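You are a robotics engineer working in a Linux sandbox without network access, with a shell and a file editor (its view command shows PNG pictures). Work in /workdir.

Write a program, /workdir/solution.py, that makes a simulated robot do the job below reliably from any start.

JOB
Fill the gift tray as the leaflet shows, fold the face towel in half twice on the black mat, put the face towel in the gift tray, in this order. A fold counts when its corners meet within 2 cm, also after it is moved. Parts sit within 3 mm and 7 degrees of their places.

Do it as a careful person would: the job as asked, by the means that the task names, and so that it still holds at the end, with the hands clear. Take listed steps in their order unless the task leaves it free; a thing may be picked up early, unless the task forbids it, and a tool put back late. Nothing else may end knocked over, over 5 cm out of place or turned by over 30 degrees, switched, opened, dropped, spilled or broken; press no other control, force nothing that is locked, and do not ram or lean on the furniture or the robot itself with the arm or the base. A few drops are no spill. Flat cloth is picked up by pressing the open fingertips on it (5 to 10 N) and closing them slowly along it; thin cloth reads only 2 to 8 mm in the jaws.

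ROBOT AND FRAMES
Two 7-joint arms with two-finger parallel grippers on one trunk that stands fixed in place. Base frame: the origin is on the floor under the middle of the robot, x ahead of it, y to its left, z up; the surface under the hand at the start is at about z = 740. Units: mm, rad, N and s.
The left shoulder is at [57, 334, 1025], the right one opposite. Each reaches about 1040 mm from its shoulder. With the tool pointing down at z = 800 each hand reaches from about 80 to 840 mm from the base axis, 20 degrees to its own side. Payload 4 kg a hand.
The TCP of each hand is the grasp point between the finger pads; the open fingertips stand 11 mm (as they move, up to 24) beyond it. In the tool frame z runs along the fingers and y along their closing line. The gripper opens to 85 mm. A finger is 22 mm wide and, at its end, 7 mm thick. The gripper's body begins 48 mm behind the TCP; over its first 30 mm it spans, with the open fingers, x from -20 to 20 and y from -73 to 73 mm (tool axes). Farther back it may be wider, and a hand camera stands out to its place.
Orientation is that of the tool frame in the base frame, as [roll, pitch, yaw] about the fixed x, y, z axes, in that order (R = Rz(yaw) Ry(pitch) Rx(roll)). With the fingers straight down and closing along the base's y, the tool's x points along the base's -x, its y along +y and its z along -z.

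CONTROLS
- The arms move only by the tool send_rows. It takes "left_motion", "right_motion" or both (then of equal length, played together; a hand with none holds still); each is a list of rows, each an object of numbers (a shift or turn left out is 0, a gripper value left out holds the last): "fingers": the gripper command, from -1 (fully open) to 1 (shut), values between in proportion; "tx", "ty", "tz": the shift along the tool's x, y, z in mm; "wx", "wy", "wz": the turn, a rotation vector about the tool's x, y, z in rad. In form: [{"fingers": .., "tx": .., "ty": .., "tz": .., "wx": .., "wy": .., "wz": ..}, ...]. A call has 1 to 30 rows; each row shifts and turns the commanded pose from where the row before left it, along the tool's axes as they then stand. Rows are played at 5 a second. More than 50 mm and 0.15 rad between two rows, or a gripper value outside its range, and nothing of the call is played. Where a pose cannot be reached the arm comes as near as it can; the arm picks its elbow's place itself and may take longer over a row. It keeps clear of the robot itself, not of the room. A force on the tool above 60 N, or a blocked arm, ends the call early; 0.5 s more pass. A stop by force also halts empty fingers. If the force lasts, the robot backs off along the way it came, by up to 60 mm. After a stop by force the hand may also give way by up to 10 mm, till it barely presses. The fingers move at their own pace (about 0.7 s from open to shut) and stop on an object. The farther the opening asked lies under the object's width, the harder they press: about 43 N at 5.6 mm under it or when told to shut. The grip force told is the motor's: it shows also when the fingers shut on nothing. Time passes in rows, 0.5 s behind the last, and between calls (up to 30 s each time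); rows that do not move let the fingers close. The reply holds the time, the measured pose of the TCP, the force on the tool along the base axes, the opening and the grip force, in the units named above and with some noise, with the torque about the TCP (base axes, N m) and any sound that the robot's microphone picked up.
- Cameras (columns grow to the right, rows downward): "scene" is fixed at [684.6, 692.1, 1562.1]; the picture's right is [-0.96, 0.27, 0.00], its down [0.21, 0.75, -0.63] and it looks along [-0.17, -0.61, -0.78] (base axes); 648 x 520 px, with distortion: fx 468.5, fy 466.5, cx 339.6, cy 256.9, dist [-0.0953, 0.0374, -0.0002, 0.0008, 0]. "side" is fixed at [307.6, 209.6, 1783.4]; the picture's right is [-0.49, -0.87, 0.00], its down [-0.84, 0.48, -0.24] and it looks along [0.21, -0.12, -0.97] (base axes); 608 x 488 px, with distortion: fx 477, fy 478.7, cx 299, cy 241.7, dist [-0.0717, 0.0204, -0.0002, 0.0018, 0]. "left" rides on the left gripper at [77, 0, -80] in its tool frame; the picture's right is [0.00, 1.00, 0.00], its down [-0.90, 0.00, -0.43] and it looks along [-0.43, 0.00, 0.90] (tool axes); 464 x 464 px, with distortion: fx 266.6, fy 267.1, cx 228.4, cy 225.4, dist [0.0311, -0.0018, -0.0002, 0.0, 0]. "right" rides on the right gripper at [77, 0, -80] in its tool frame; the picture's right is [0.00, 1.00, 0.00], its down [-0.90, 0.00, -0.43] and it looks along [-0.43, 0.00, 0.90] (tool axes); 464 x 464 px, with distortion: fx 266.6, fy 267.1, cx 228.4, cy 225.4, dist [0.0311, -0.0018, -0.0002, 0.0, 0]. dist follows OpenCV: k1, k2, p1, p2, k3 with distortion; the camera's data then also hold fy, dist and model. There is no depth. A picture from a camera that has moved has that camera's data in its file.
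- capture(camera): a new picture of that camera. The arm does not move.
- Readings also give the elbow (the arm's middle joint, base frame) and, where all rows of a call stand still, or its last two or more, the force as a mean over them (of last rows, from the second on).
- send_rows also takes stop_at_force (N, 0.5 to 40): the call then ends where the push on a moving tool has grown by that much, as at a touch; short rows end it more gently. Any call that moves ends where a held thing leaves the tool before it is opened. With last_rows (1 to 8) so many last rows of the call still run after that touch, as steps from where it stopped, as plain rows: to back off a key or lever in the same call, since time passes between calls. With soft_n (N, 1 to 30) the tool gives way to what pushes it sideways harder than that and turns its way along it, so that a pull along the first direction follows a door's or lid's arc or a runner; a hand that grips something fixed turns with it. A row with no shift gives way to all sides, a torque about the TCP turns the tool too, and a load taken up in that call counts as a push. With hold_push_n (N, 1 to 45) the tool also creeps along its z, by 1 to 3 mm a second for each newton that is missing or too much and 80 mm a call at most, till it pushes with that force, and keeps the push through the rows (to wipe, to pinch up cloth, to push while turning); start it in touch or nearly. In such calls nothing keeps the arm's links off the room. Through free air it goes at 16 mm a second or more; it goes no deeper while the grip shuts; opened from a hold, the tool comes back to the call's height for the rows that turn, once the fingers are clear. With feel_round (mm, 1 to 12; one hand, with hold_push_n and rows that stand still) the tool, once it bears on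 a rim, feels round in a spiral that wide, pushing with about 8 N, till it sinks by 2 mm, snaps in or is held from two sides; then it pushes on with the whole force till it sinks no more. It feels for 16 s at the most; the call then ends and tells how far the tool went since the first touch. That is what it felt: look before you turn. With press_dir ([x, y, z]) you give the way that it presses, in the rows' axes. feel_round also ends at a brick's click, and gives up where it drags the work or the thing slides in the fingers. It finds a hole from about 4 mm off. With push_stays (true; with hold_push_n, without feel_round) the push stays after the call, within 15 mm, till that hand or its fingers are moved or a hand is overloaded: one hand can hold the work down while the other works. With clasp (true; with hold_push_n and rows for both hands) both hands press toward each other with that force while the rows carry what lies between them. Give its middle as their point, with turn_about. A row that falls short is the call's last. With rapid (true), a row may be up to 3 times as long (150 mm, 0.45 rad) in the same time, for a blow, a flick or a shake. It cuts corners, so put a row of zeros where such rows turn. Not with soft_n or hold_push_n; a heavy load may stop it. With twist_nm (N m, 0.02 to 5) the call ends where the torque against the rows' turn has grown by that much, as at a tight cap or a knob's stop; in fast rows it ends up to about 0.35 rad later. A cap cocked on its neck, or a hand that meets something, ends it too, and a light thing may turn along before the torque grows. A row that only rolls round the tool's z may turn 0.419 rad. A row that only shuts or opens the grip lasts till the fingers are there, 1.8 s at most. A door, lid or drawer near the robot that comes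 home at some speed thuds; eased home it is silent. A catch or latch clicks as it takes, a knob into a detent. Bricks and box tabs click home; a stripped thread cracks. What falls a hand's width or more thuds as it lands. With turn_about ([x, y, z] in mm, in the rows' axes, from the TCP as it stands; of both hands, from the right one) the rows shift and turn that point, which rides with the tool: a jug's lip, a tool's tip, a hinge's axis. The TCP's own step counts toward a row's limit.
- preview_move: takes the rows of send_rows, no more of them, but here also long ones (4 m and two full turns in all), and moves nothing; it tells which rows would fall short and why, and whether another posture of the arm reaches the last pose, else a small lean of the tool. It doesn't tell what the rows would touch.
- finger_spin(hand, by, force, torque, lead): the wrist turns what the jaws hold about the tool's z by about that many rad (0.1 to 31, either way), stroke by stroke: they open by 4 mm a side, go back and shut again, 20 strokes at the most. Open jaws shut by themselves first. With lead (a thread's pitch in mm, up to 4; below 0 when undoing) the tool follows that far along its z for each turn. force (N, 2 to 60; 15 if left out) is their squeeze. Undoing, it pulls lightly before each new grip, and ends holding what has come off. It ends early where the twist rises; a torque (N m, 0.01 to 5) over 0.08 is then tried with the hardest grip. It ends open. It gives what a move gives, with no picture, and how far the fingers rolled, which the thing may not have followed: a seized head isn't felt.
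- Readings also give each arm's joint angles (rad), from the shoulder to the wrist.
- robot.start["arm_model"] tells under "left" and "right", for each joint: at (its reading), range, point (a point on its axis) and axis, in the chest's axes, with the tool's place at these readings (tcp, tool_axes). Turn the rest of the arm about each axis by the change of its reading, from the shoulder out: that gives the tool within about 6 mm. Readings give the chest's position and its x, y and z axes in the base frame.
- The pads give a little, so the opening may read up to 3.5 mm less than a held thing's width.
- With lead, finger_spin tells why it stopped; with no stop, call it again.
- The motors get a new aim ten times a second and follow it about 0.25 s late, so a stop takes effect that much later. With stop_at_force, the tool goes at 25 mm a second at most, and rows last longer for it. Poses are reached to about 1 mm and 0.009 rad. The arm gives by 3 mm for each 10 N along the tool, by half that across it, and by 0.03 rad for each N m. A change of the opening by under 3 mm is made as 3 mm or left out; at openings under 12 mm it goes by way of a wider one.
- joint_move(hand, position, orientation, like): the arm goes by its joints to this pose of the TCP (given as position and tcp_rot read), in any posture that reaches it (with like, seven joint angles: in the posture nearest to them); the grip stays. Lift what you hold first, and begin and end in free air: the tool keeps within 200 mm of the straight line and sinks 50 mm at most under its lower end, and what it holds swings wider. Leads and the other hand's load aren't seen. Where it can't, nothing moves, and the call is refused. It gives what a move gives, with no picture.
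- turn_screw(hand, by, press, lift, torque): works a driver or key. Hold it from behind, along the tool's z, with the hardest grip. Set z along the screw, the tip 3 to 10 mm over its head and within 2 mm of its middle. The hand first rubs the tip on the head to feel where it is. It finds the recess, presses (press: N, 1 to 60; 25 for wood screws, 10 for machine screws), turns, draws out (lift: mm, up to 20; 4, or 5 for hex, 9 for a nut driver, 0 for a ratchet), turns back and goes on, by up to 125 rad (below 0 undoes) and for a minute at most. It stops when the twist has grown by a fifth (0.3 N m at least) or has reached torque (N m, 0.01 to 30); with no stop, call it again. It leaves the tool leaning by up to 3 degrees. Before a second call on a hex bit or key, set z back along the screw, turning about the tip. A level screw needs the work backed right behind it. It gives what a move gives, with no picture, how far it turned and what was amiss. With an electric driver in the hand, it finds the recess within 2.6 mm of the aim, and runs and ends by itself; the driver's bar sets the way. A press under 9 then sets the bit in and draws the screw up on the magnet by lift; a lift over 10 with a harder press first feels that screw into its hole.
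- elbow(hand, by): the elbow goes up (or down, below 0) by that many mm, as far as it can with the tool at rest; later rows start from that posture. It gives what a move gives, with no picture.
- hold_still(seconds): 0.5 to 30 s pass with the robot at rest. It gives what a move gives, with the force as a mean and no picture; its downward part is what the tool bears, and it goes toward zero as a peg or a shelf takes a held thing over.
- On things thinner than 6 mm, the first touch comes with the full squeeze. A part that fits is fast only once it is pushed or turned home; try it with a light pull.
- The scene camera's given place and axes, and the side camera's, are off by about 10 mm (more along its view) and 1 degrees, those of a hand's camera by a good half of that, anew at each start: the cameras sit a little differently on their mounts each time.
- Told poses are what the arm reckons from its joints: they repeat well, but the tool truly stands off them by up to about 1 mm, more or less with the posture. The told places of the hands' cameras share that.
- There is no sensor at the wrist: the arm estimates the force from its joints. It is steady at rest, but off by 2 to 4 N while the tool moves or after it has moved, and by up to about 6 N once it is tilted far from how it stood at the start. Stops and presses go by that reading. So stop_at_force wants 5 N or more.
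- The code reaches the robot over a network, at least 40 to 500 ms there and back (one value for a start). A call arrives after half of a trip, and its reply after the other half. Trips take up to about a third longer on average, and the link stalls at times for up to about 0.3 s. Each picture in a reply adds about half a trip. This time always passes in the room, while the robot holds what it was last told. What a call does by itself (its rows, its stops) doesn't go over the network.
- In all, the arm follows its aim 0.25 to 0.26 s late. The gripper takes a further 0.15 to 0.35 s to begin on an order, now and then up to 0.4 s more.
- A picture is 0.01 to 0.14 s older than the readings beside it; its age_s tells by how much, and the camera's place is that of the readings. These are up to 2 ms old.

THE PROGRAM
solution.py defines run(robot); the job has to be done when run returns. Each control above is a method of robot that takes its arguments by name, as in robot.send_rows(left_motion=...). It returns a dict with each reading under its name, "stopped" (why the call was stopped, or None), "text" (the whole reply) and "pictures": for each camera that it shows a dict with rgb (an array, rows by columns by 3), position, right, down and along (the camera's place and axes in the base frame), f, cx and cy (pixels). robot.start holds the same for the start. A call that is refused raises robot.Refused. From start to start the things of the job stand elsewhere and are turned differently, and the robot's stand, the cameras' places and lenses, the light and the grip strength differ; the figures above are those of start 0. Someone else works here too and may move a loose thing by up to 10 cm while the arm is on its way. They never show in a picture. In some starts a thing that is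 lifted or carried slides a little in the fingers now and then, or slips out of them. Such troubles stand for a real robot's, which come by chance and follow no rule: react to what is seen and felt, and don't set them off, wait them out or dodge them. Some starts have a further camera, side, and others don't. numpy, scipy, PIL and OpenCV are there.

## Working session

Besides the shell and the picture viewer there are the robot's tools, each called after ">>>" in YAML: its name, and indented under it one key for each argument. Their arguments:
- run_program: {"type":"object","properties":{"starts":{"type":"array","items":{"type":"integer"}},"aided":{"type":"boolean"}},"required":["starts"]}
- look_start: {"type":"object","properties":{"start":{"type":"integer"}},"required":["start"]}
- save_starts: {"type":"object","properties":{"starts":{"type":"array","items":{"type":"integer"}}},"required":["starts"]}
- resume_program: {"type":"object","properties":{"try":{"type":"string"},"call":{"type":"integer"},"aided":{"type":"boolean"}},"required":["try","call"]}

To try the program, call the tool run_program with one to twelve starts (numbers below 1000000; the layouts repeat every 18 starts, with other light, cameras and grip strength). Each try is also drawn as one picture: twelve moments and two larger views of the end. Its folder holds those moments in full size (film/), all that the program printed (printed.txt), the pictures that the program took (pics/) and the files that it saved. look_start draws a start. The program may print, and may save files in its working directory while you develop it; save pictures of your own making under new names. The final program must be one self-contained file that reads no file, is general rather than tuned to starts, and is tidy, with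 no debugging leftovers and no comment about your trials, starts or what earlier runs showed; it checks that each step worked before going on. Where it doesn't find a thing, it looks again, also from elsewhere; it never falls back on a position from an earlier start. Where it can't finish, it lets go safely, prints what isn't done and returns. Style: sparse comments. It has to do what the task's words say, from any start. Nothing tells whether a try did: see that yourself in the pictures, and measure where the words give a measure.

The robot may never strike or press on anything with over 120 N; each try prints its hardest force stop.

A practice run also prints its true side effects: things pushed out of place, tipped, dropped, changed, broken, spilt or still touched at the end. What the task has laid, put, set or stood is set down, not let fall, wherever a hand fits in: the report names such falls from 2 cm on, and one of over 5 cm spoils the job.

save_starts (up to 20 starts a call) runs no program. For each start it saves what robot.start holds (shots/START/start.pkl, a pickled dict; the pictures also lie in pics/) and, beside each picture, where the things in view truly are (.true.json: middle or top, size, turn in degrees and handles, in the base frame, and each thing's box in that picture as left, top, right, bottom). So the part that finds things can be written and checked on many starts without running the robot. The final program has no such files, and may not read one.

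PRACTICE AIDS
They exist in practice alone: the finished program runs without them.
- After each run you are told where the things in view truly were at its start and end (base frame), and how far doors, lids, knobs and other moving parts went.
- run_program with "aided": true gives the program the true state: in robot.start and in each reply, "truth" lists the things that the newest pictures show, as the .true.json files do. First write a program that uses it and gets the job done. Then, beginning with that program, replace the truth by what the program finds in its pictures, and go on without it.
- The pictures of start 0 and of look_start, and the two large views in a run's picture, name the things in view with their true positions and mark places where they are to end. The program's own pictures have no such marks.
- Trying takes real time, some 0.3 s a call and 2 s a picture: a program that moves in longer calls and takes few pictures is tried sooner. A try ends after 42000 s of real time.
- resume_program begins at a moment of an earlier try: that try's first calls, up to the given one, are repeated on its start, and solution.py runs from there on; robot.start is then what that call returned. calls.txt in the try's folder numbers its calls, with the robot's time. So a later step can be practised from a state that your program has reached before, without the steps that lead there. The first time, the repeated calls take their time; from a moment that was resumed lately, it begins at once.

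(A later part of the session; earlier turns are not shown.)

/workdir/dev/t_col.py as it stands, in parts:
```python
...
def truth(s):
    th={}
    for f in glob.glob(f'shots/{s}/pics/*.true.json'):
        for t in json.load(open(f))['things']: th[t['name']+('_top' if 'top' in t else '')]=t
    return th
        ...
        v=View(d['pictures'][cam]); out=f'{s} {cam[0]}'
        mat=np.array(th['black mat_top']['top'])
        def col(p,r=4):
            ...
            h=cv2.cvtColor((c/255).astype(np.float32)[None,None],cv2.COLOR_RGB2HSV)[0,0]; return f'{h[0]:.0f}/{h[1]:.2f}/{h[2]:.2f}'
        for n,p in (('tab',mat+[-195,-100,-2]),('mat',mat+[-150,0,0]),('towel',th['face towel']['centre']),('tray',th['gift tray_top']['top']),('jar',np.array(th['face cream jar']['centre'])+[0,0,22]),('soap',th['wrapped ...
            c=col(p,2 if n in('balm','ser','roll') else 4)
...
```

View /workdir/view/a.png

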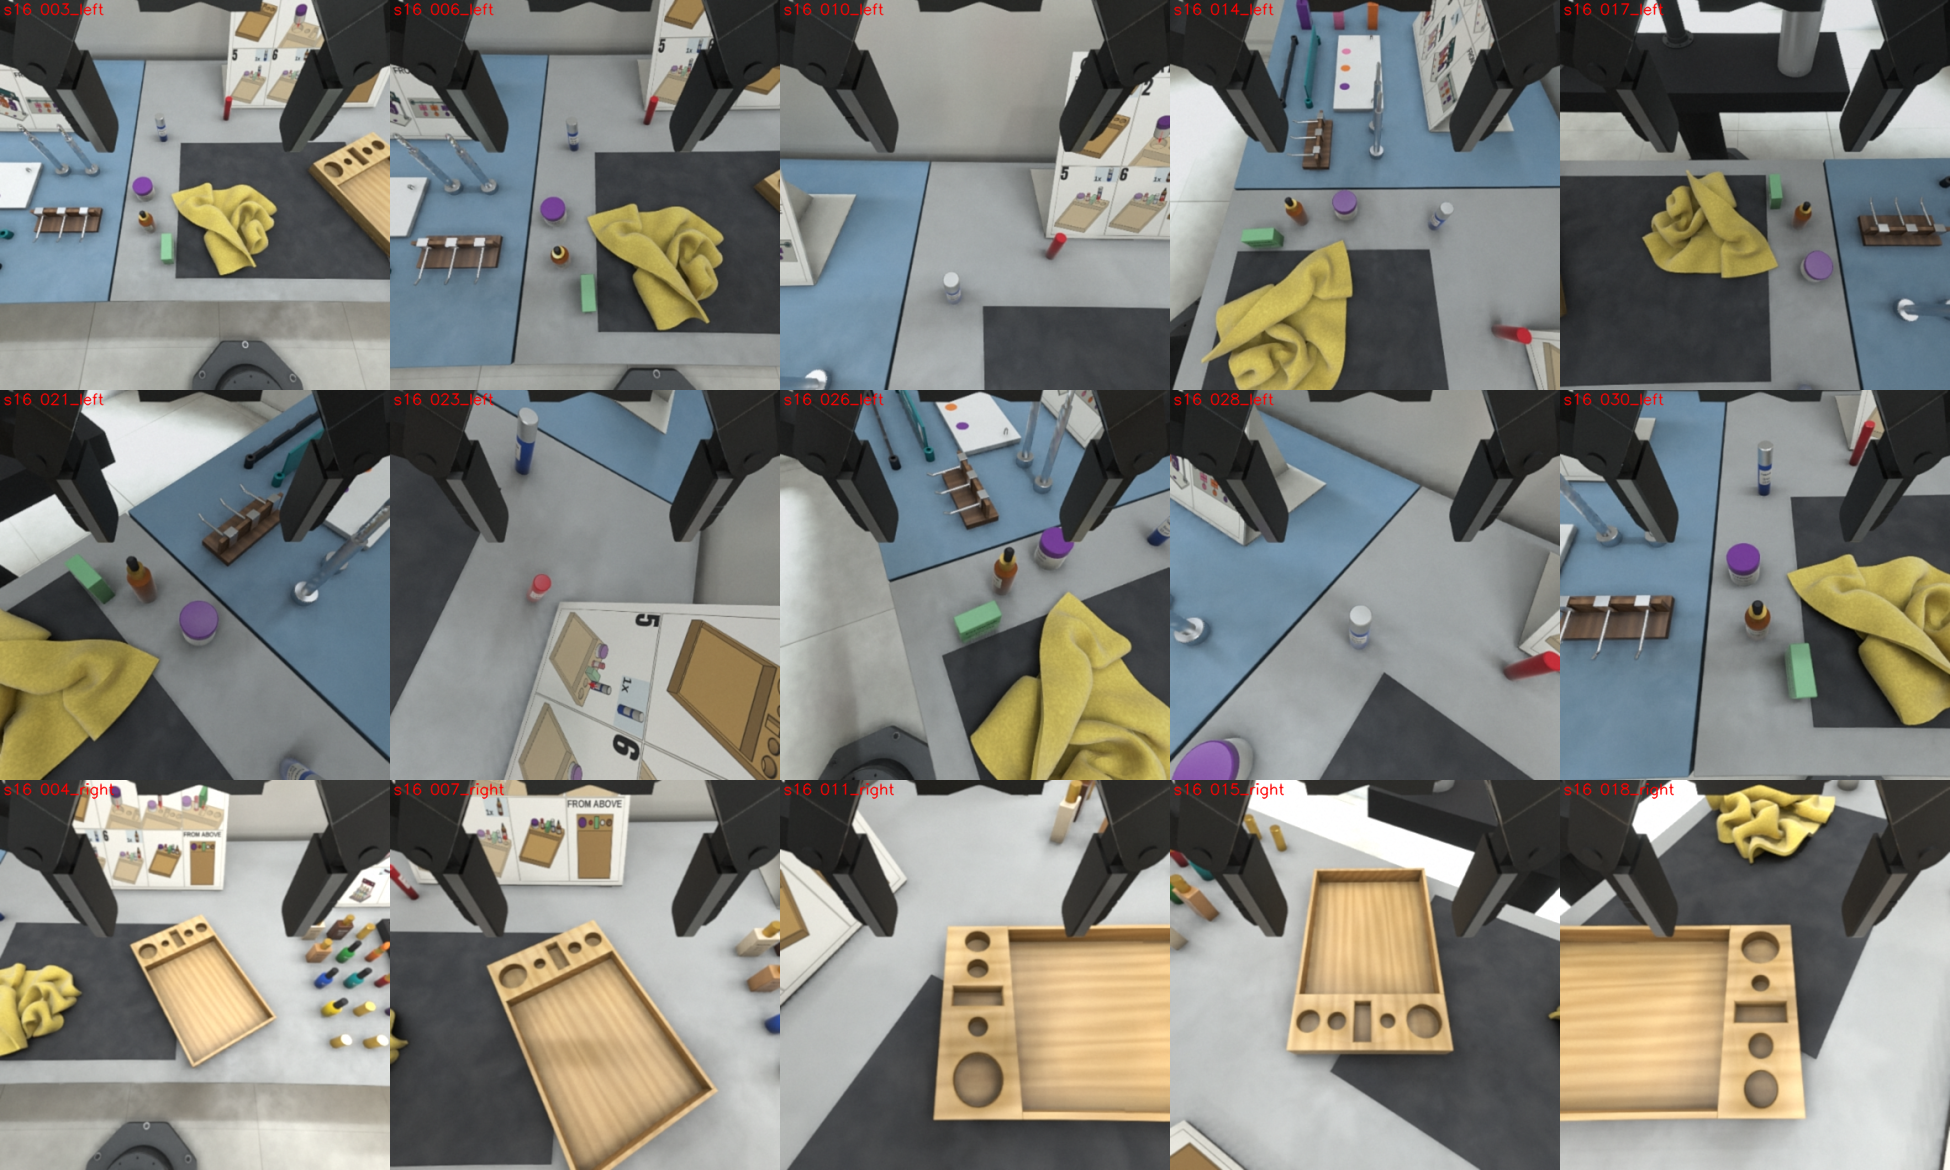

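```bash
cd /workdir && mkdir -p src && cat > src/a_head.py <<'E'
"""Fill the gift tray, fold the face towel twice on the mat and lay it in the tray.

Lengths are in mm and angles in rad, in the base frame unless a comment says otherwise.
"""
from dataclasses import dataclass
from itertools import combinations, product

import cv2
import numpy as np
from scipy.optimize import least_squares
from scipy.spatial.transform import Rotation

PI = np.pi
SIDES = ("left", "right")
SIGN = {"left": 1, "right": -1}
OTHER = {"left": "right", "right": "left"}

TABLE_Z = 740.0
MAT_Z = 742.0
MAT_SIZE = (340.0, 430.0)

# Tray frame: origin in the middle of its top, x towards the pockets.
TRAY_SIZE = (306.0, 192.0)
TRAY_HEIGHT = 30.0
BAY_X, BAY_SIZE = -33.0, (226.0, 178.0)
POCKET_X = 117.0


class Trouble(Exception):
    """A step that could not be done."""


# ---------------------------------------------------------------- geometry

def unit(v):
    v = np.asarray(v, float)
    return v / (np.linalg.norm(v, axis=-1, keepdims=True) + 1e-12)


def norm(v):
    return np.linalg.norm(v, axis=-1)


def heading(angle):
    return np.stack([np.cos(angle), np.sin(angle)], -1)


def angle_of(v):
    return np.arctan2(v[..., 1], v[..., 0])


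def across(v):
    return np.stack([-v[..., 1], v[..., 0]], -1)


def wrap(angle, period=2 * PI):
    return (angle + period / 2) % period - period / 2


def pose(xy, z, yaw=0.0, tilt=(0.0, 0.0)):
    """Place, yaw about the vertical, then a tilt that swings the lower end towards `tilt`."""
    return np.array([xy[0], xy[1], z, yaw, tilt[0], tilt[1]], float)


def turn_of(q):
    return (Rotation.from_rotvec([q[5], -q[4], 0]) * Rotation.from_rotvec([0, 0, q[3]])).as_matrix()


def pose_of(place, turn, near_yaw=0.0):
    tilt = -unit(turn[:2, 2]) * np.arccos(np.clip(turn[2, 2], -1, 1))
    x_axis = Rotation.from_rotvec([-tilt[1], tilt[0], 0]).apply(turn[:, 0])
    return np.r_[place, near_yaw + wrap(angle_of(x_axis) - near_yaw), tilt]


def to_base(q, points):
    return np.asarray(points, float) @ turn_of(q).T + q[:3]


def to_local(q, points):
    return (np.asarray(points, float) - q[:3]) @ turn_of(q)


def flat(xy, z=0.0):
    xy = np.asarray(xy, float)
    return np.concatenate([xy, np.broadcast_to(z, xy.shape[:-1])[..., None]], -1)


def rectangle(size, centre=(0, 0), step=6.0, inset=3.0):
    """Points along a rectangle's sides, with their outward normals."""
    points, normals = [], []
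    for axis, side in product((0, 1), (1, -1)):
        half = size[1 - axis] / 2 - inset
        normal = np.eye(2)[axis] * side
        along = np.linspace(-half, half, max(3, int(2 * half / step)))
        points.append(centre + normal * size[axis] / 2 + np.outer(along, across(normal)))
        normals.append(np.tile(normal, (len(along), 1)))
    return np.vstack(points), np.vstack(normals)


def circle(diameter, centre=(0, 0), count=28):
    normals = heading(np.arange(count) * 2 * PI / count)
    return centre + normals * diameter / 2, normals


def box_gap(q, size, xy):
    """Distance of points outside a level rectangle; below 0 inside."""
    ahead = heading(q[3])
    offset = np.asarray(xy, float) - q[:2]
    over = np.abs(np.stack([offset @ ahead, offset @ across(ahead)], -1)) - np.divide(size, 2)
    return norm(np.maximum(over, 0)) + np.minimum(over.max(-1), 0)
E
cat > src/b_view.py <<'E'


# ---------------------------------------------------------------- pictures

def band(x, low, high, soft):
    return np.clip(np.minimum(x - low, high - x) / soft + 0.5, 0, 1)


def sample(image, uv):
    uv = np.asarray(uv, np.float32)
    grid = uv if uv.ndim == 3 else uv.reshape(1, -1, 2)
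    found = cv2.remap(image, grid, None, cv2.INTER_LINEAR, borderMode=cv2.BORDER_CONSTANT)
    return found.reshape(uv.shape[:-1] + image.shape[2:])


class View:
    """A hand camera's picture. `mount` is that camera's shift and turn from its told place."""

    def __init__(self, picture, mount, opening=85.0):
        self.mount = mount
        self.told_eye = np.array(picture["position"], float)
        self.told_axes = np.array([picture["right"], picture["down"], picture["along"]], float)
        self.lens = np.array([[picture["f"], 0, picture["cx"]],
                              [0, picture.get("fy", picture["f"]), picture["cy"]], [0, 0, 1.0]])
        self.dist = np.array(picture.get("dist", np.zeros(5)), float)
        raw = cv2.GaussianBlur(picture["rgb"].astype(np.float32) / 255, (0, 0), 0.6)
        self.clear = self.past_fingers(raw.shape[:2], opening)
        self.rgb = self.balanced(raw)
        self.hue, self.sat, self.val = cv2.split(cv2.cvtColor(self.rgb, cv2.COLOR_RGB2HSV))

    def past_fingers(self, shape, opening):
        """1 where the gripper does not block the view."""
        inner = opening / 250
        finger = np.array([[inner - 0.05, 0.2], [inner, 0.13], [inner + 0.16, 0.13], [inner + 0.45, 0.4],
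                           [2, 0.4], [2, 2], [0, 2], [0, 0.66], [inner - 0.05, 0.66], [inner - 0.02, 0.45],
                           [inner - 0.05, 0.33]])
        clear = np.zeros(shape, np.float32)
        clear[2:-2, 2:-2] = 1
        for side in (1, -1):
            corners = finger * [side, 1] * np.diag(self.lens)[:2] + self.lens[:2, 2]
            cv2.fillPoly(clear, [corners.astype(np.int32)], 0)
        return clear

    def balanced(self, raw):
        """The picture with the grey of the table and mat made neutral."""
        gain = np.ones(3, np.float32)
        pixels = raw[::3, ::3][self.clear[::3, ::3] > 0]
        pixels = pixels[(pixels.max(1) < 0.97) & (pixels.max(1) > 0.15)]
        for limit in (0.2, 0.1):
            tinted = pixels * gain
            grey = pixels[np.ptp(tinted, axis=1) < limit * tinted.max(1)]
            if len(grey) > 300:
                gain = np.median(grey.mean(1, keepdims=True) / grey, axis=0)
        return raw * gain

    @property
    def eye(self):
        return self.told_eye + self.mount[:3] @ self.told_axes

    @property
    def axes(self):
        return Rotation.from_rotvec(self.mount[3:]).as_matrix() @ self.told_axes

    def project(self, points):
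        seen = (np.asarray(points, float) - self.eye) @ self.axes.T
        x, y = np.moveaxis(np.clip(seen[..., :2] / np.maximum(seen[..., 2:], 1e-3), -1.6, 1.6), -1, 0)
        k1, k2, p1, p2, k3 = self.dist
        r2 = x * x + y * y
        gain = 1 + r2 * (k1 + r2 * (k2 + r2 * k3))
        bent = np.stack([x * gain + 2 * p1 * x * y + p2 * (r2 + 2 * x * x),
                         y * gain + 2 * p2 * x * y + p1 * (r2 + 2 * y * y)], -1)
        return bent * np.diag(self.lens)[:2] + self.lens[:2, 2]

    def on_plane(self, uv, z):
        ideal = cv2.undistortPoints(np.asarray(uv, float).reshape(-1, 1, 2), self.lens, self.dist)[:, 0]
        rays = flat(ideal, 1.0) @ self.axes
        return self.eye + rays * (z - self.eye[2]) / np.minimum(rays[:, 2:], -0.05)

    def sees(self, points):
        return sample(self.clear, self.project(points)) > 0.99

    def tint(self, low, high, sat, val=0.12):
        """0 to 1: how well each pixel lies in a range of hues, in degrees."""
        hue = (self.hue - low + 30) % 360 - 30
        return band(hue, 0, high - low, 4) * band(self.sat, sat, 9, 0.1) * band(self.val, val, 9, 0.06)


class Grid:
    """A plan of the table."""

    def __init__(self, low, high, cell):
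        self.low, self.cell = np.array(low, float), cell
        xs, ys = (np.arange(a, b, cell) for a, b in zip(low, high))
        self.xy = np.stack(np.meshgrid(xs, ys), -1)

    def plan(self, views, image_of, z):
        """Mean of the views' images on the plane at z, and where any of them sees it."""
        total = count = 0
        for view in views:
            uv = view.project(flat(self.xy, z))
            seen = sample(view.clear, uv) > 0.99
            total, count = total + sample(image_of(view), uv) * seen, count + seen
        return (total / np.maximum(count, 1)).astype(np.float32), count > 0

    def cells(self, xy):
        return (np.asarray(xy, float) - self.low) / self.cell


def find_rectangle(grid, likeness, size, yaws):
    """Best (score, place, yaw) of a rectangle that is like the thing inside and unlike it round about."""
    span = np.arange(-(n := int(np.hypot(*size) / 2 / grid.cell) + 6), n + 1) * grid.cell
    offsets = np.stack(np.meshgrid(span, span), -1)
    best = (-np.inf, None, None)
    for yaw in yaws:
        gap = box_gap(pose((0, 0), 0, yaw), size, offsets)
        inside, rim, ring = gap < 0, (gap < 0) & (gap > -25), (gap > 3) & (gap < 25)
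        kernel = (inside / inside.sum() + rim / rim.sum() - ring / ring.sum()) / 3
        score = cv2.filter2D(likeness, -1, kernel.astype(np.float32), borderType=cv2.BORDER_CONSTANT)
        at = np.unravel_index(score.argmax(), score.shape)
        if score[at] > best[0]:
            best = (float(score[at]), grid.xy[at], yaw)
    return best


def find_edges(view, image, points, tangents, outward, reach):
    """Where `image` rises most in the outward direction near each outline point.

    Returns the places in the picture, the normals there and the strength of each edge.
    """
    uv = view.project(points)
    normal = unit(across(view.project(points + tangents) - uv))
    normal *= np.sign(np.sum(normal * (view.project(points + outward) - uv), 1))[:, None]
    steps = np.arange(-reach - 1.5, reach + 1.6, 0.5)
    line = uv[:, None] + normal[:, None] * steps[:, None]
    profile = sum(sample(image, line + side * across(normal)[:, None]) for side in (-1, 0, 1)) / 3
    rise = profile[:, 4:] - profile[:, :-4]
    rise = norm(rise) if rise.ndim == 3 else rise
    index = np.argmax(rise[:, 1:-1] * (1 - 0.4 * (steps[3:-3] / reach) ** 2), 1) + 1
    before, peak, after = (rise[np.arange(len(uv)), index + k] for k in (-1, 0, 1))
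    shift = np.clip((after - before) / np.maximum(2 * (2 * peak - before - after), 1e-6), -1, 1)
    usable = (sample(view.clear, line).min(1) > 0.99) & (peak >= np.maximum(before, after))
    return uv + normal * (steps[index + 2] + shift / 2)[:, None], normal, peak * usable


def fit_outline(views, outline, start, spread, reaches, mount_spread=None):
    """Move a thing's pose until its outline lies on the pictures' edges.

    outline(view, pose) yields (image, points, tangents, outward), the vectors in the thing's frame.
    With mount_spread the camera's mount is fitted too. Returns the pose and the share of the
    visible outline that lies on an edge.
    """
    mount = views[0].mount
    free = 6 if mount_spread is None else 12
    prior = np.r_[start, mount][:free]
    scale = np.r_[spread, () if mount_spread is None else mount_spread]
    state, visible = np.zeros(free), 0

    def apply(x):
        values = prior + x * scale
        if free > 6:
            mount[:] = values[6:]
        return values[:6]

    def misses(x):
        q = apply(x)
        return np.concatenate([np.sum((view.project(to_base(q, points)) - edge) * normal, 1)
                               for view, points, edge, normal, _ in matches])

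    for reach in reaches:
        q, matches, visible = apply(state), [], 0
        turn = turn_of(q)
        for view in views:
            for image, points, tangents, outward in outline(view, q):
                if not len(points):
                    continue
                placed = to_base(q, points)
                edge, normal, strength = find_edges(view, image, placed, tangents @ turn.T,
                                                    outward @ turn.T, reach)
                found = strength > 0.025
                visible += view.sees(placed).sum()
                matches.append((view, points[found], edge[found], normal[found], strength[found]))
        if sum(len(match[1]) for match in matches) < 12:
            return apply(np.zeros(free)), 0.0
        weight = np.sqrt(np.minimum(np.concatenate([match[4] for match in matches]) / 0.1, 1))
        soft = reach / 4

        def cost(x):
            miss = misses(x) / soft
            return np.r_[weight * soft * np.sign(miss) * np.sqrt(np.log1p(miss ** 2)), x * 0.7]

        state = least_squares(cost, state, method="lm", max_nfev=8 * free).x
    return apply(state), float(np.sum(np.abs(misses(state)) < 1.2) / max(visible, 1))
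E
cat > dev/lab.py <<'E'
import glob,json,os,pickle,sys,time
for _f in sorted(glob.glob('/workdir/src/*.py')): exec(open(_f).read())
np.set_printoptions(precision=2,suppress=True,linewidth=200)
def pic(f):
    p=json.load(open(f[:-4]+'.json')); p['rgb']=cv2.imread(f)[...,::-1].copy(); return p
def views(run,side,mount,sel=None,**k):
    fs=[f for f in sorted(glob.glob(f'{run}/pics/*_{side}.png')) if not os.path.basename(f).startswith('000')]
    return [View(pic(f),mount,**k) for f in (fs if sel is None else [fs[i] for i in sel])]
def bgr(v): return (np.clip(v.rgb[...,::-1],0,1)*255).astype(np.uint8)
def sheet(ims,cols,name='a'):
    h=max(i.shape[0] for i in ims); w=max(i.shape[1] for i in ims)
    ims=[cv2.copyMakeBorder(i if i.ndim==3 else cv2.cvtColor(i,8),0,h-i.shape[0],0,w-i.shape[1],0) for i in ims]
    while len(ims)%cols: ims.append(np.zeros_like(ims[0]))
    cv2.imwrite(f'/workdir/view/{name}.png',np.vstack([np.hstack(ims[i:i+cols]) for i in range(0,len(ims),cols)]))
def true_tray(T):
    t=T['gift tray']; c=np.array(t['centre']); y=np.deg2rad(t['yaw'])+PI/2
    if heading(y)@(c[:2]-T['gift tray_top']['top'][:2])<0: y+=PI
    return pose(c[:2],c[2]+15,y)
E
cat > dev/t_tray.py <<'E'
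exec(open('/workdir/dev/lab.py').read())
ims=[]
def outline(v,q):
    p,n=rectangle(TRAY_SIZE); away=np.sum((p-to_local(q,v.eye)[:2])*n,1)>10
    yield -(v.sat*v.val),flat(p[away]),flat(across(n[away])),flat(n[away])
    p,n=rectangle(BAY_SIZE,(BAY_X,0)); 
    yield v.val,flat(p),flat(across(n)),flat(n)
acc=[]
for run in sorted(glob.glob('runs/006_*')):
    T=json.load(open(run+'/truth.json')); m=np.zeros(6); vs=views(run,'right',m)
    q0=true_tray(T); t=time.time()
    q,sh=fit_outline(vs,outline,q0,[10,10,0.3,0.05,0.01,0.01],(10,6,4,2,2),[6,6,6,.012,.012,.012])
    print(run,q-q0,np.rad2deg(q[3:]-q0[3:]),round(sh,2),m[:3],np.rad2deg(m[3:]),round(time.time()-t,1))
    g=Grid((60,-110),(170,110),0.25)
    for v in (vs[2],vs[4]):
        acc.append(sample(v.rgb,v.project(to_base(q,flat(g.xy)))))
acc=np.array(acc)
ims=[(np.clip(a[...,::-1],0,1)*255).astype(np.uint8) for a in (acc[0],acc[1],acc.mean(0))]
sheet(ims,3)
np.save('/tmp/mean.npy',acc.mean(0))
val=acc.mean(0).max(2)
for name,c,r in (('jar',(117,63),23),('balm',(117,22),10.5),('roll',(117,-38),12.5),('serum',(117,-70),15.5)):
    c=np.array(c,float)
    for it in range(4):
        n=heading(np.arange(60)*2*PI/60); rs=np.arange(r-5,r+5,0.1)
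        pr=sample(val,g.cells(c+n[:,None]*rs[:,None])); d=pr[:,8:]-pr[:,:-8]; e=rs[d.argmax(1)+4]
        x=least_squares(lambda x:n@x[:2]+x[2]-e,[0,0,r],loss='cauchy',f_scale=0.3).x; c+=x[:2]; r=x[2]
    print(name,c,2*r)
def edges(line,xs):
    pr=sample(val,g.cells(line)).mean(0); d=pr[8:]-pr[:-8]; return xs[d.argmin()+4],xs[d.argmax()+4]
xs=np.arange(85,149,0.1); print('soap x',edges(np.stack(np.meshgrid(xs,np.arange(-12,0)),-1),xs))
ys=np.arange(-21,9,0.1); print('soap y',edges(np.stack(np.meshgrid(ys,np.arange(100,130)),-1)[...,::-1],ys))
xs=np.arange(70,88,0.1); print('bay x',edges(np.stack(np.meshgrid(xs,np.arange(-60,60)),-1),xs))
E
python3 dev/t_tray.py
```

```text
runs/006_start0 [-0.23 -1.7  -0.01  0.01  0.02  0.03] [0.43 1.   1.83] 0.54 [-3.94 -0.98 -5.77] [0.28 0.21 0.15] 0.9
runs/006_start11 [-0.09  1.84  0.02 -0.01  0.    0.  ] [-0.47  0.16  0.04] 0.53 [-0.67 -3.97  6.89] [ 0.02 -0.42  0.35] 1.1
runs/006_start13 [ 0.25 -1.2   0.   -0.   -0.    0.02] [-0.06 -0.23  1.17] 0.55 [-4.66 -1.03  2.8 ] [-0.21 -0.22  0.38] 2.0
runs/006_start16 [ 1.55  1.19  0.01  0.   -0.01  0.  ] [ 0.03 -0.35  0.22] 0.55 [-3.36  0.28  2.73] [ 0.36 -0.91 -0.25] 1.0
runs/006_start2 [ 3.11  1.69  0.03 -0.   -0.02 -0.  ] [-0.19 -0.86 -0.03] 0.58 [ 0.12 -3.07 11.98] [ 0.31  0.04 -0.69] 1.0
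runs/006_start7 [-2.37  1.86 -0.   -0.    0.01 -0.  ] [-0.12  0.39 -0.09] 0.53 [ 3.5  -3.14 -2.12] [ 0.02 -0.63 -0.03] 0.9
jar [115.06  66.68] 42.52015867713989
balm [115.15  22.51] 18.756256112747916
roll [115.08 -39.77] 22.79424506720592
serum [115.02 -74.64] 28.781112033472407
soap x (np.float64(89.69999999999973), np.float64(140.79999999999683))
soap y (np.float64(-19.299999999999976), np.float64(2.300000000000331))
bay x (np.float64(76.29999999999964), np.float64(80.29999999999941))
```

View /workdir/view/a.png

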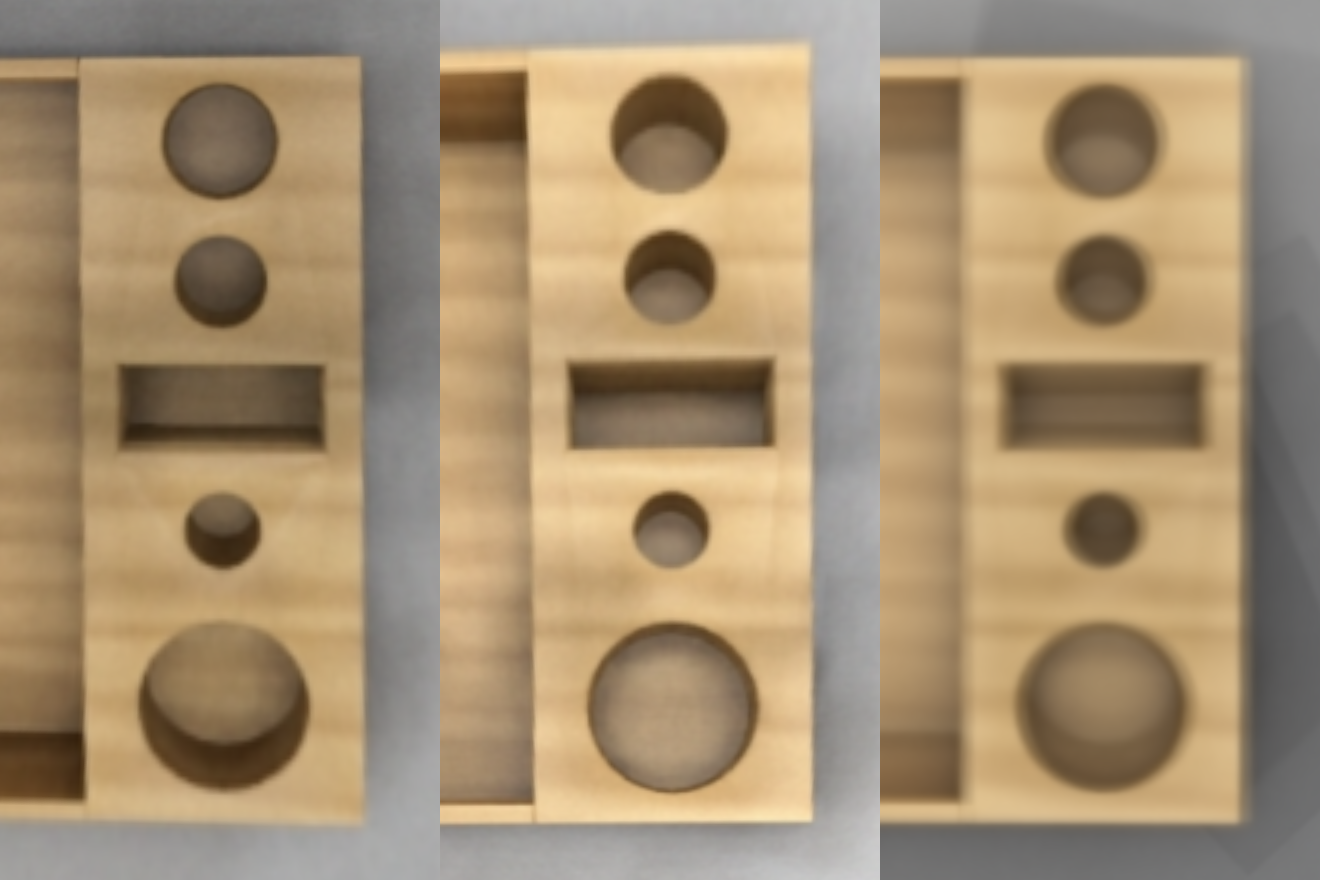

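```bash
cd /workdir && cat > dev/t_tray.py <<'E'
exec(open('/workdir/dev/lab.py').read())
M=dict(jar=[115.,66.7,42.6],balm=[115.,22.5,18.8],roll=[115.,-39.8,22.8],serum=[115.,-74.6,28.8],soap=[115.,-8.5,51.2,21.4],bay=[-33,0,226,178.],out=[0,0,304,192.])
def groups(v,q):
    e=to_local(q,v.eye)[:2]
    for k,m in M.items():
        p,n=circle(m[2],m[:2]) if len(m)==3 else rectangle(m[2:],m[:2],step=4 if k=='soap' else 10)
        away=np.sum((p-e)*n,1)>10
        if k in('bay','out'): p,n=p[away],n[away]
        yield k,(v.rgb if k=='out' else v.val),flat(p),flat(across(n)),flat(n)
def outline(v,q):
    for k,*r in groups(v,q): yield r
D=[]
for run in sorted(glob.glob('runs/006_*')):
    T=json.load(open(run+'/truth.json')); m=np.zeros(6); D.append([run,true_tray(T),true_tray(T),m,views(run,'right',m,[1,2,3,4])])
for it in range(4):
    res={k:[] for k in M}
    for d in D:
        run,q0,q,m,vs=d
        q,sh=fit_outline(vs,outline,np.r_[q[:2],q0[2],q[3:]],[10,10,0.3,0.05,0.01,0.01],(10,6,4,2,2) if it==0 else (3,2),[6,6,6,.012,.012,.012]); d[2]=q
        if it==3: print(run,(q-q0)[:3],np.rad2deg(q[3:]-q0[3:]),round(sh,2),m[:3],np.rad2deg(m[3:]))
        for v in vs[1:]:
            for k,im,p,t,n in groups(v,q):
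                if not len(p): continue
                R=turn_of(q); P=to_base(q,p); e,nn,s=find_edges(v,im,P,t@R.T,n@R.T,3)
                scale=np.sum((v.project(P+n@R.T)-v.project(P))*nn,1)
                off=np.sum((e-v.project(P))*nn,1)/scale
                res[k].append(np.c_[n[:,:2],off][s>0.04])
    for k,m in M.items():
        r=np.vstack(res[k]); A=np.c_[r[:,:2],np.full(len(r),.5)] if len(m)==3 else np.c_[r[:,:2],np.abs(r[:,:2])/2]
        x=least_squares(lambda x:A@x-r[:,2],np.zeros(len(m)),loss='cauchy',f_scale=0.3).x
        M[k]=np.array(m)+x
        if it==3: print(k,M[k],'mad',np.median(np.abs(A@x-r[:,2])).round(2))
pickle.dump([(d[0],d[2],d[3]) for d in D],open('/tmp/tray.pkl','wb'))
# per view residual pose with fixed mount
for run,q0,q,m,vs in D:
    print(run,[ (fit_outline([v],outline,q,[10,10,0.01,0.05,0.0001,0.0001],(3,2))[0]-q)[:2].round(2).tolist() for v in vs])
E
python3 dev/t_tray.py
```

```text
runs/006_start0 [ 0.39 -2.96 -0.  ] [ 0.16 -0.    0.66] 0.87 [-6.14  0.5  -6.88] [ 0.06 -0.07  0.15]
runs/006_start11 [0.18 2.95 0.  ] [-0.81 -0.19  0.35] 0.77 [ 2.87 -2.2   4.22] [-0.27  0.14 -0.01]
runs/006_start13 [ 1.14 -2.56 -0.  ] [ 0.03 -0.24  0.57] 0.85 [-2.76  1.27  1.34] [-0.56  0.01  0.6 ]
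runs/006_start16 [ 2.95  0.66 -0.01] [ 0.53 -0.21  0.27] 0.82 [0.12 0.25 1.53] [ 0.47 -0.42  0.35]
runs/006_start2 [ 2.91  0.9  -0.  ] [ 0.05 -0.27  0.48] 0.87 [0.28 0.25 9.53] [-0.18  0.07 -0.48]
runs/006_start7 [-2.3   1.46 -0.  ] [-0.19  0.04  0.36] 0.91 [ 4.21 -2.23 -3.57] [-0.   -0.44 -0.12]
jar [115.12  66.74  42.78] mad 0.11
balm [115.11  22.41  18.73] mad 0.11
roll [115.11 -39.83  22.82] mad 0.08
serum [115.12 -74.67  28.77] mad 0.09
soap [115.1   -8.44  51.12  21.58] mad 0.11
bay [-34.55   0.02 230.16 181.63] mad 0.14
out [  0.15   0.12 300.11 191.72] mad 0.17
runs/006_start0 [[-0.04, 0.12], [-0.02, 0.07], [-0.07, -0.04], [0.04, 0.04]]
runs/006_start11 [[-0.25, -0.39], [0.02, 0.05], [0.12, -0.19], [-0.05, 0.1]]
runs/006_start13 [[-0.38, 0.4], [-0.05, -0.03], [0.0, 0.04], [0.05, -0.0]]
runs/006_start16 [[-0.38, -0.21], [0.02, 0.04], [-0.13, -0.21], [0.1, 0.1]]
runs/006_start2 [[-0.31, -0.11], [0.01, -0.01], [0.01, -0.01], [-0.02, 0.05]]
runs/006_start7 [[0.12, -0.1], [-0.04, -0.03], [0.04, -0.08], [-0.04, 0.1]]
```

```bash
cd /workdir && python3 - <<'E'
s=open('src/a_head.py').read()
s=s.replace('''TRAY_SIZE = (306.0, 192.0)''','''TRAY_SIZE = (305.5, 192.0)''').replace('BAY_X, BAY_SIZE = -33.0, (226.0, 178.0)','BAY_X, BAY_SIZE = -31.8, (230.0, 181.7)').replace('POCKET_X = 117.0','POCKET_X = 117.8')
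open('src/a_head.py','w').write(s)
E
cat > dev/t_mat.py <<'E'
exec(open('/workdir/dev/lab.py').read())
def outline(v,q):
    p,n=rectangle(MAT_SIZE,step=8)
    P=to_base(q,flat(p+n*12)); ok=sample(v.sat,v.project(P))<0.2
    yield v.val,flat(p[ok]),flat(across(n[ok])),flat(n[ok])
ims=[]; out={}
for run in sorted(glob.glob('runs/006_*')):
    T=json.load(open(run+'/truth.json')); m=np.zeros(6); vs=views(run,'left',m)
    q0=pose(T['black mat_top']['top'][:2],MAT_Z)
    q,sh=fit_outline([vs[i] for i in (0,1,3,4)],outline,q0,[10,10,0.1,0.05,1e-4,1e-4],(10,6,4,2,2),[6,6,6,.012,.012,.012])
    print(run,(q-q0)[:3],np.rad2deg(q[3]),round(sh,2),m[:3],np.rad2deg(m[3:])); out[run]=m
    # side elevations
    if run[-2:] in('16','t2'):
      for n in ('face cream jar','lip balm','wrapped soap','roll-on perfume','serum bottle'):
        c=np.array(T[n]['centre']); best=None
        for v in vs[5:]:
            d=c-v.eye; el=np.arctan2(norm(d[:2]),-d[2])
            if v.sees(c+[[0,0,-40],[0,0,50],[20,20,0],[-20,-20,0]]).all() and (best is None or el/norm(d)>best[0]): best=(el/norm(d),v,el)
        v=best[1]; side=across(unit((c-v.eye)[:2])); a,z=np.meshgrid(np.arange(-35,35,0.2),np.arange(115,-25,-0.2))
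        im=(np.clip(sample(v.rgb,v.project(flat(c[:2]+a[...,None]*side,740+z)))[...,::-1],0,1)*255).astype(np.uint8).copy()
        for zz in range(0,100,10): cv2.line(im,(0,int((115-zz)*5)),(30,int((115-zz)*5)),(0,0,255)); cv2.putText(im,str(zz),(32,int((115-zz)*5)+4),0,.4,(0,0,255))
        for aa in range(-30,31,10): cv2.line(im,(int((aa+35)*5),0),(int((aa+35)*5),20),(0,0,255))
        cv2.putText(im,'%.0f deg'%np.rad2deg(best[2]),(250,50),0,.5,(0,0,255)); ims.append(im)
pickle.dump(out,open('/tmp/left.pkl','wb')); sheet(ims,5)
E
python3 dev/t_mat.py
```

```text
runs/006_start0 [ 0.75 -1.03  0.  ] 0.030265251304918188 0.84 [-2.44 -0.4   5.61] [-0.16 -0.49 -0.02]
runs/006_start11 [ 0.16 -0.72 -0.  ] 0.08812261964929922 0.87 [-0.63  0.05 -2.36] [ 0.1  -0.   -0.34]
runs/006_start13 [ 0.39 -0.26 -0.  ] 0.02489117632556721 0.85 [-0.44  2.46 -1.9 ] [-0.21 -0.28 -0.2 ]
runs/006_start16 [ 0.27 -0.53 -0.  ] 0.043740968481797135 0.8 [ 0.88 -2.5  -2.42] [ 0.31 -0.06 -0.12]
runs/006_start2 [-0.16 -0.98 -0.  ] 0.02084734528774221 0.9 [-1.06 -2.43 -3.41] [ 0.24 -0.19 -0.39]
runs/006_start7 [-0.98 -0.47 -0.  ] -0.1554692898907336 0.86 [ 0.53 -1.93 -1.53] [ 0.21 -0.4   0.37]
```

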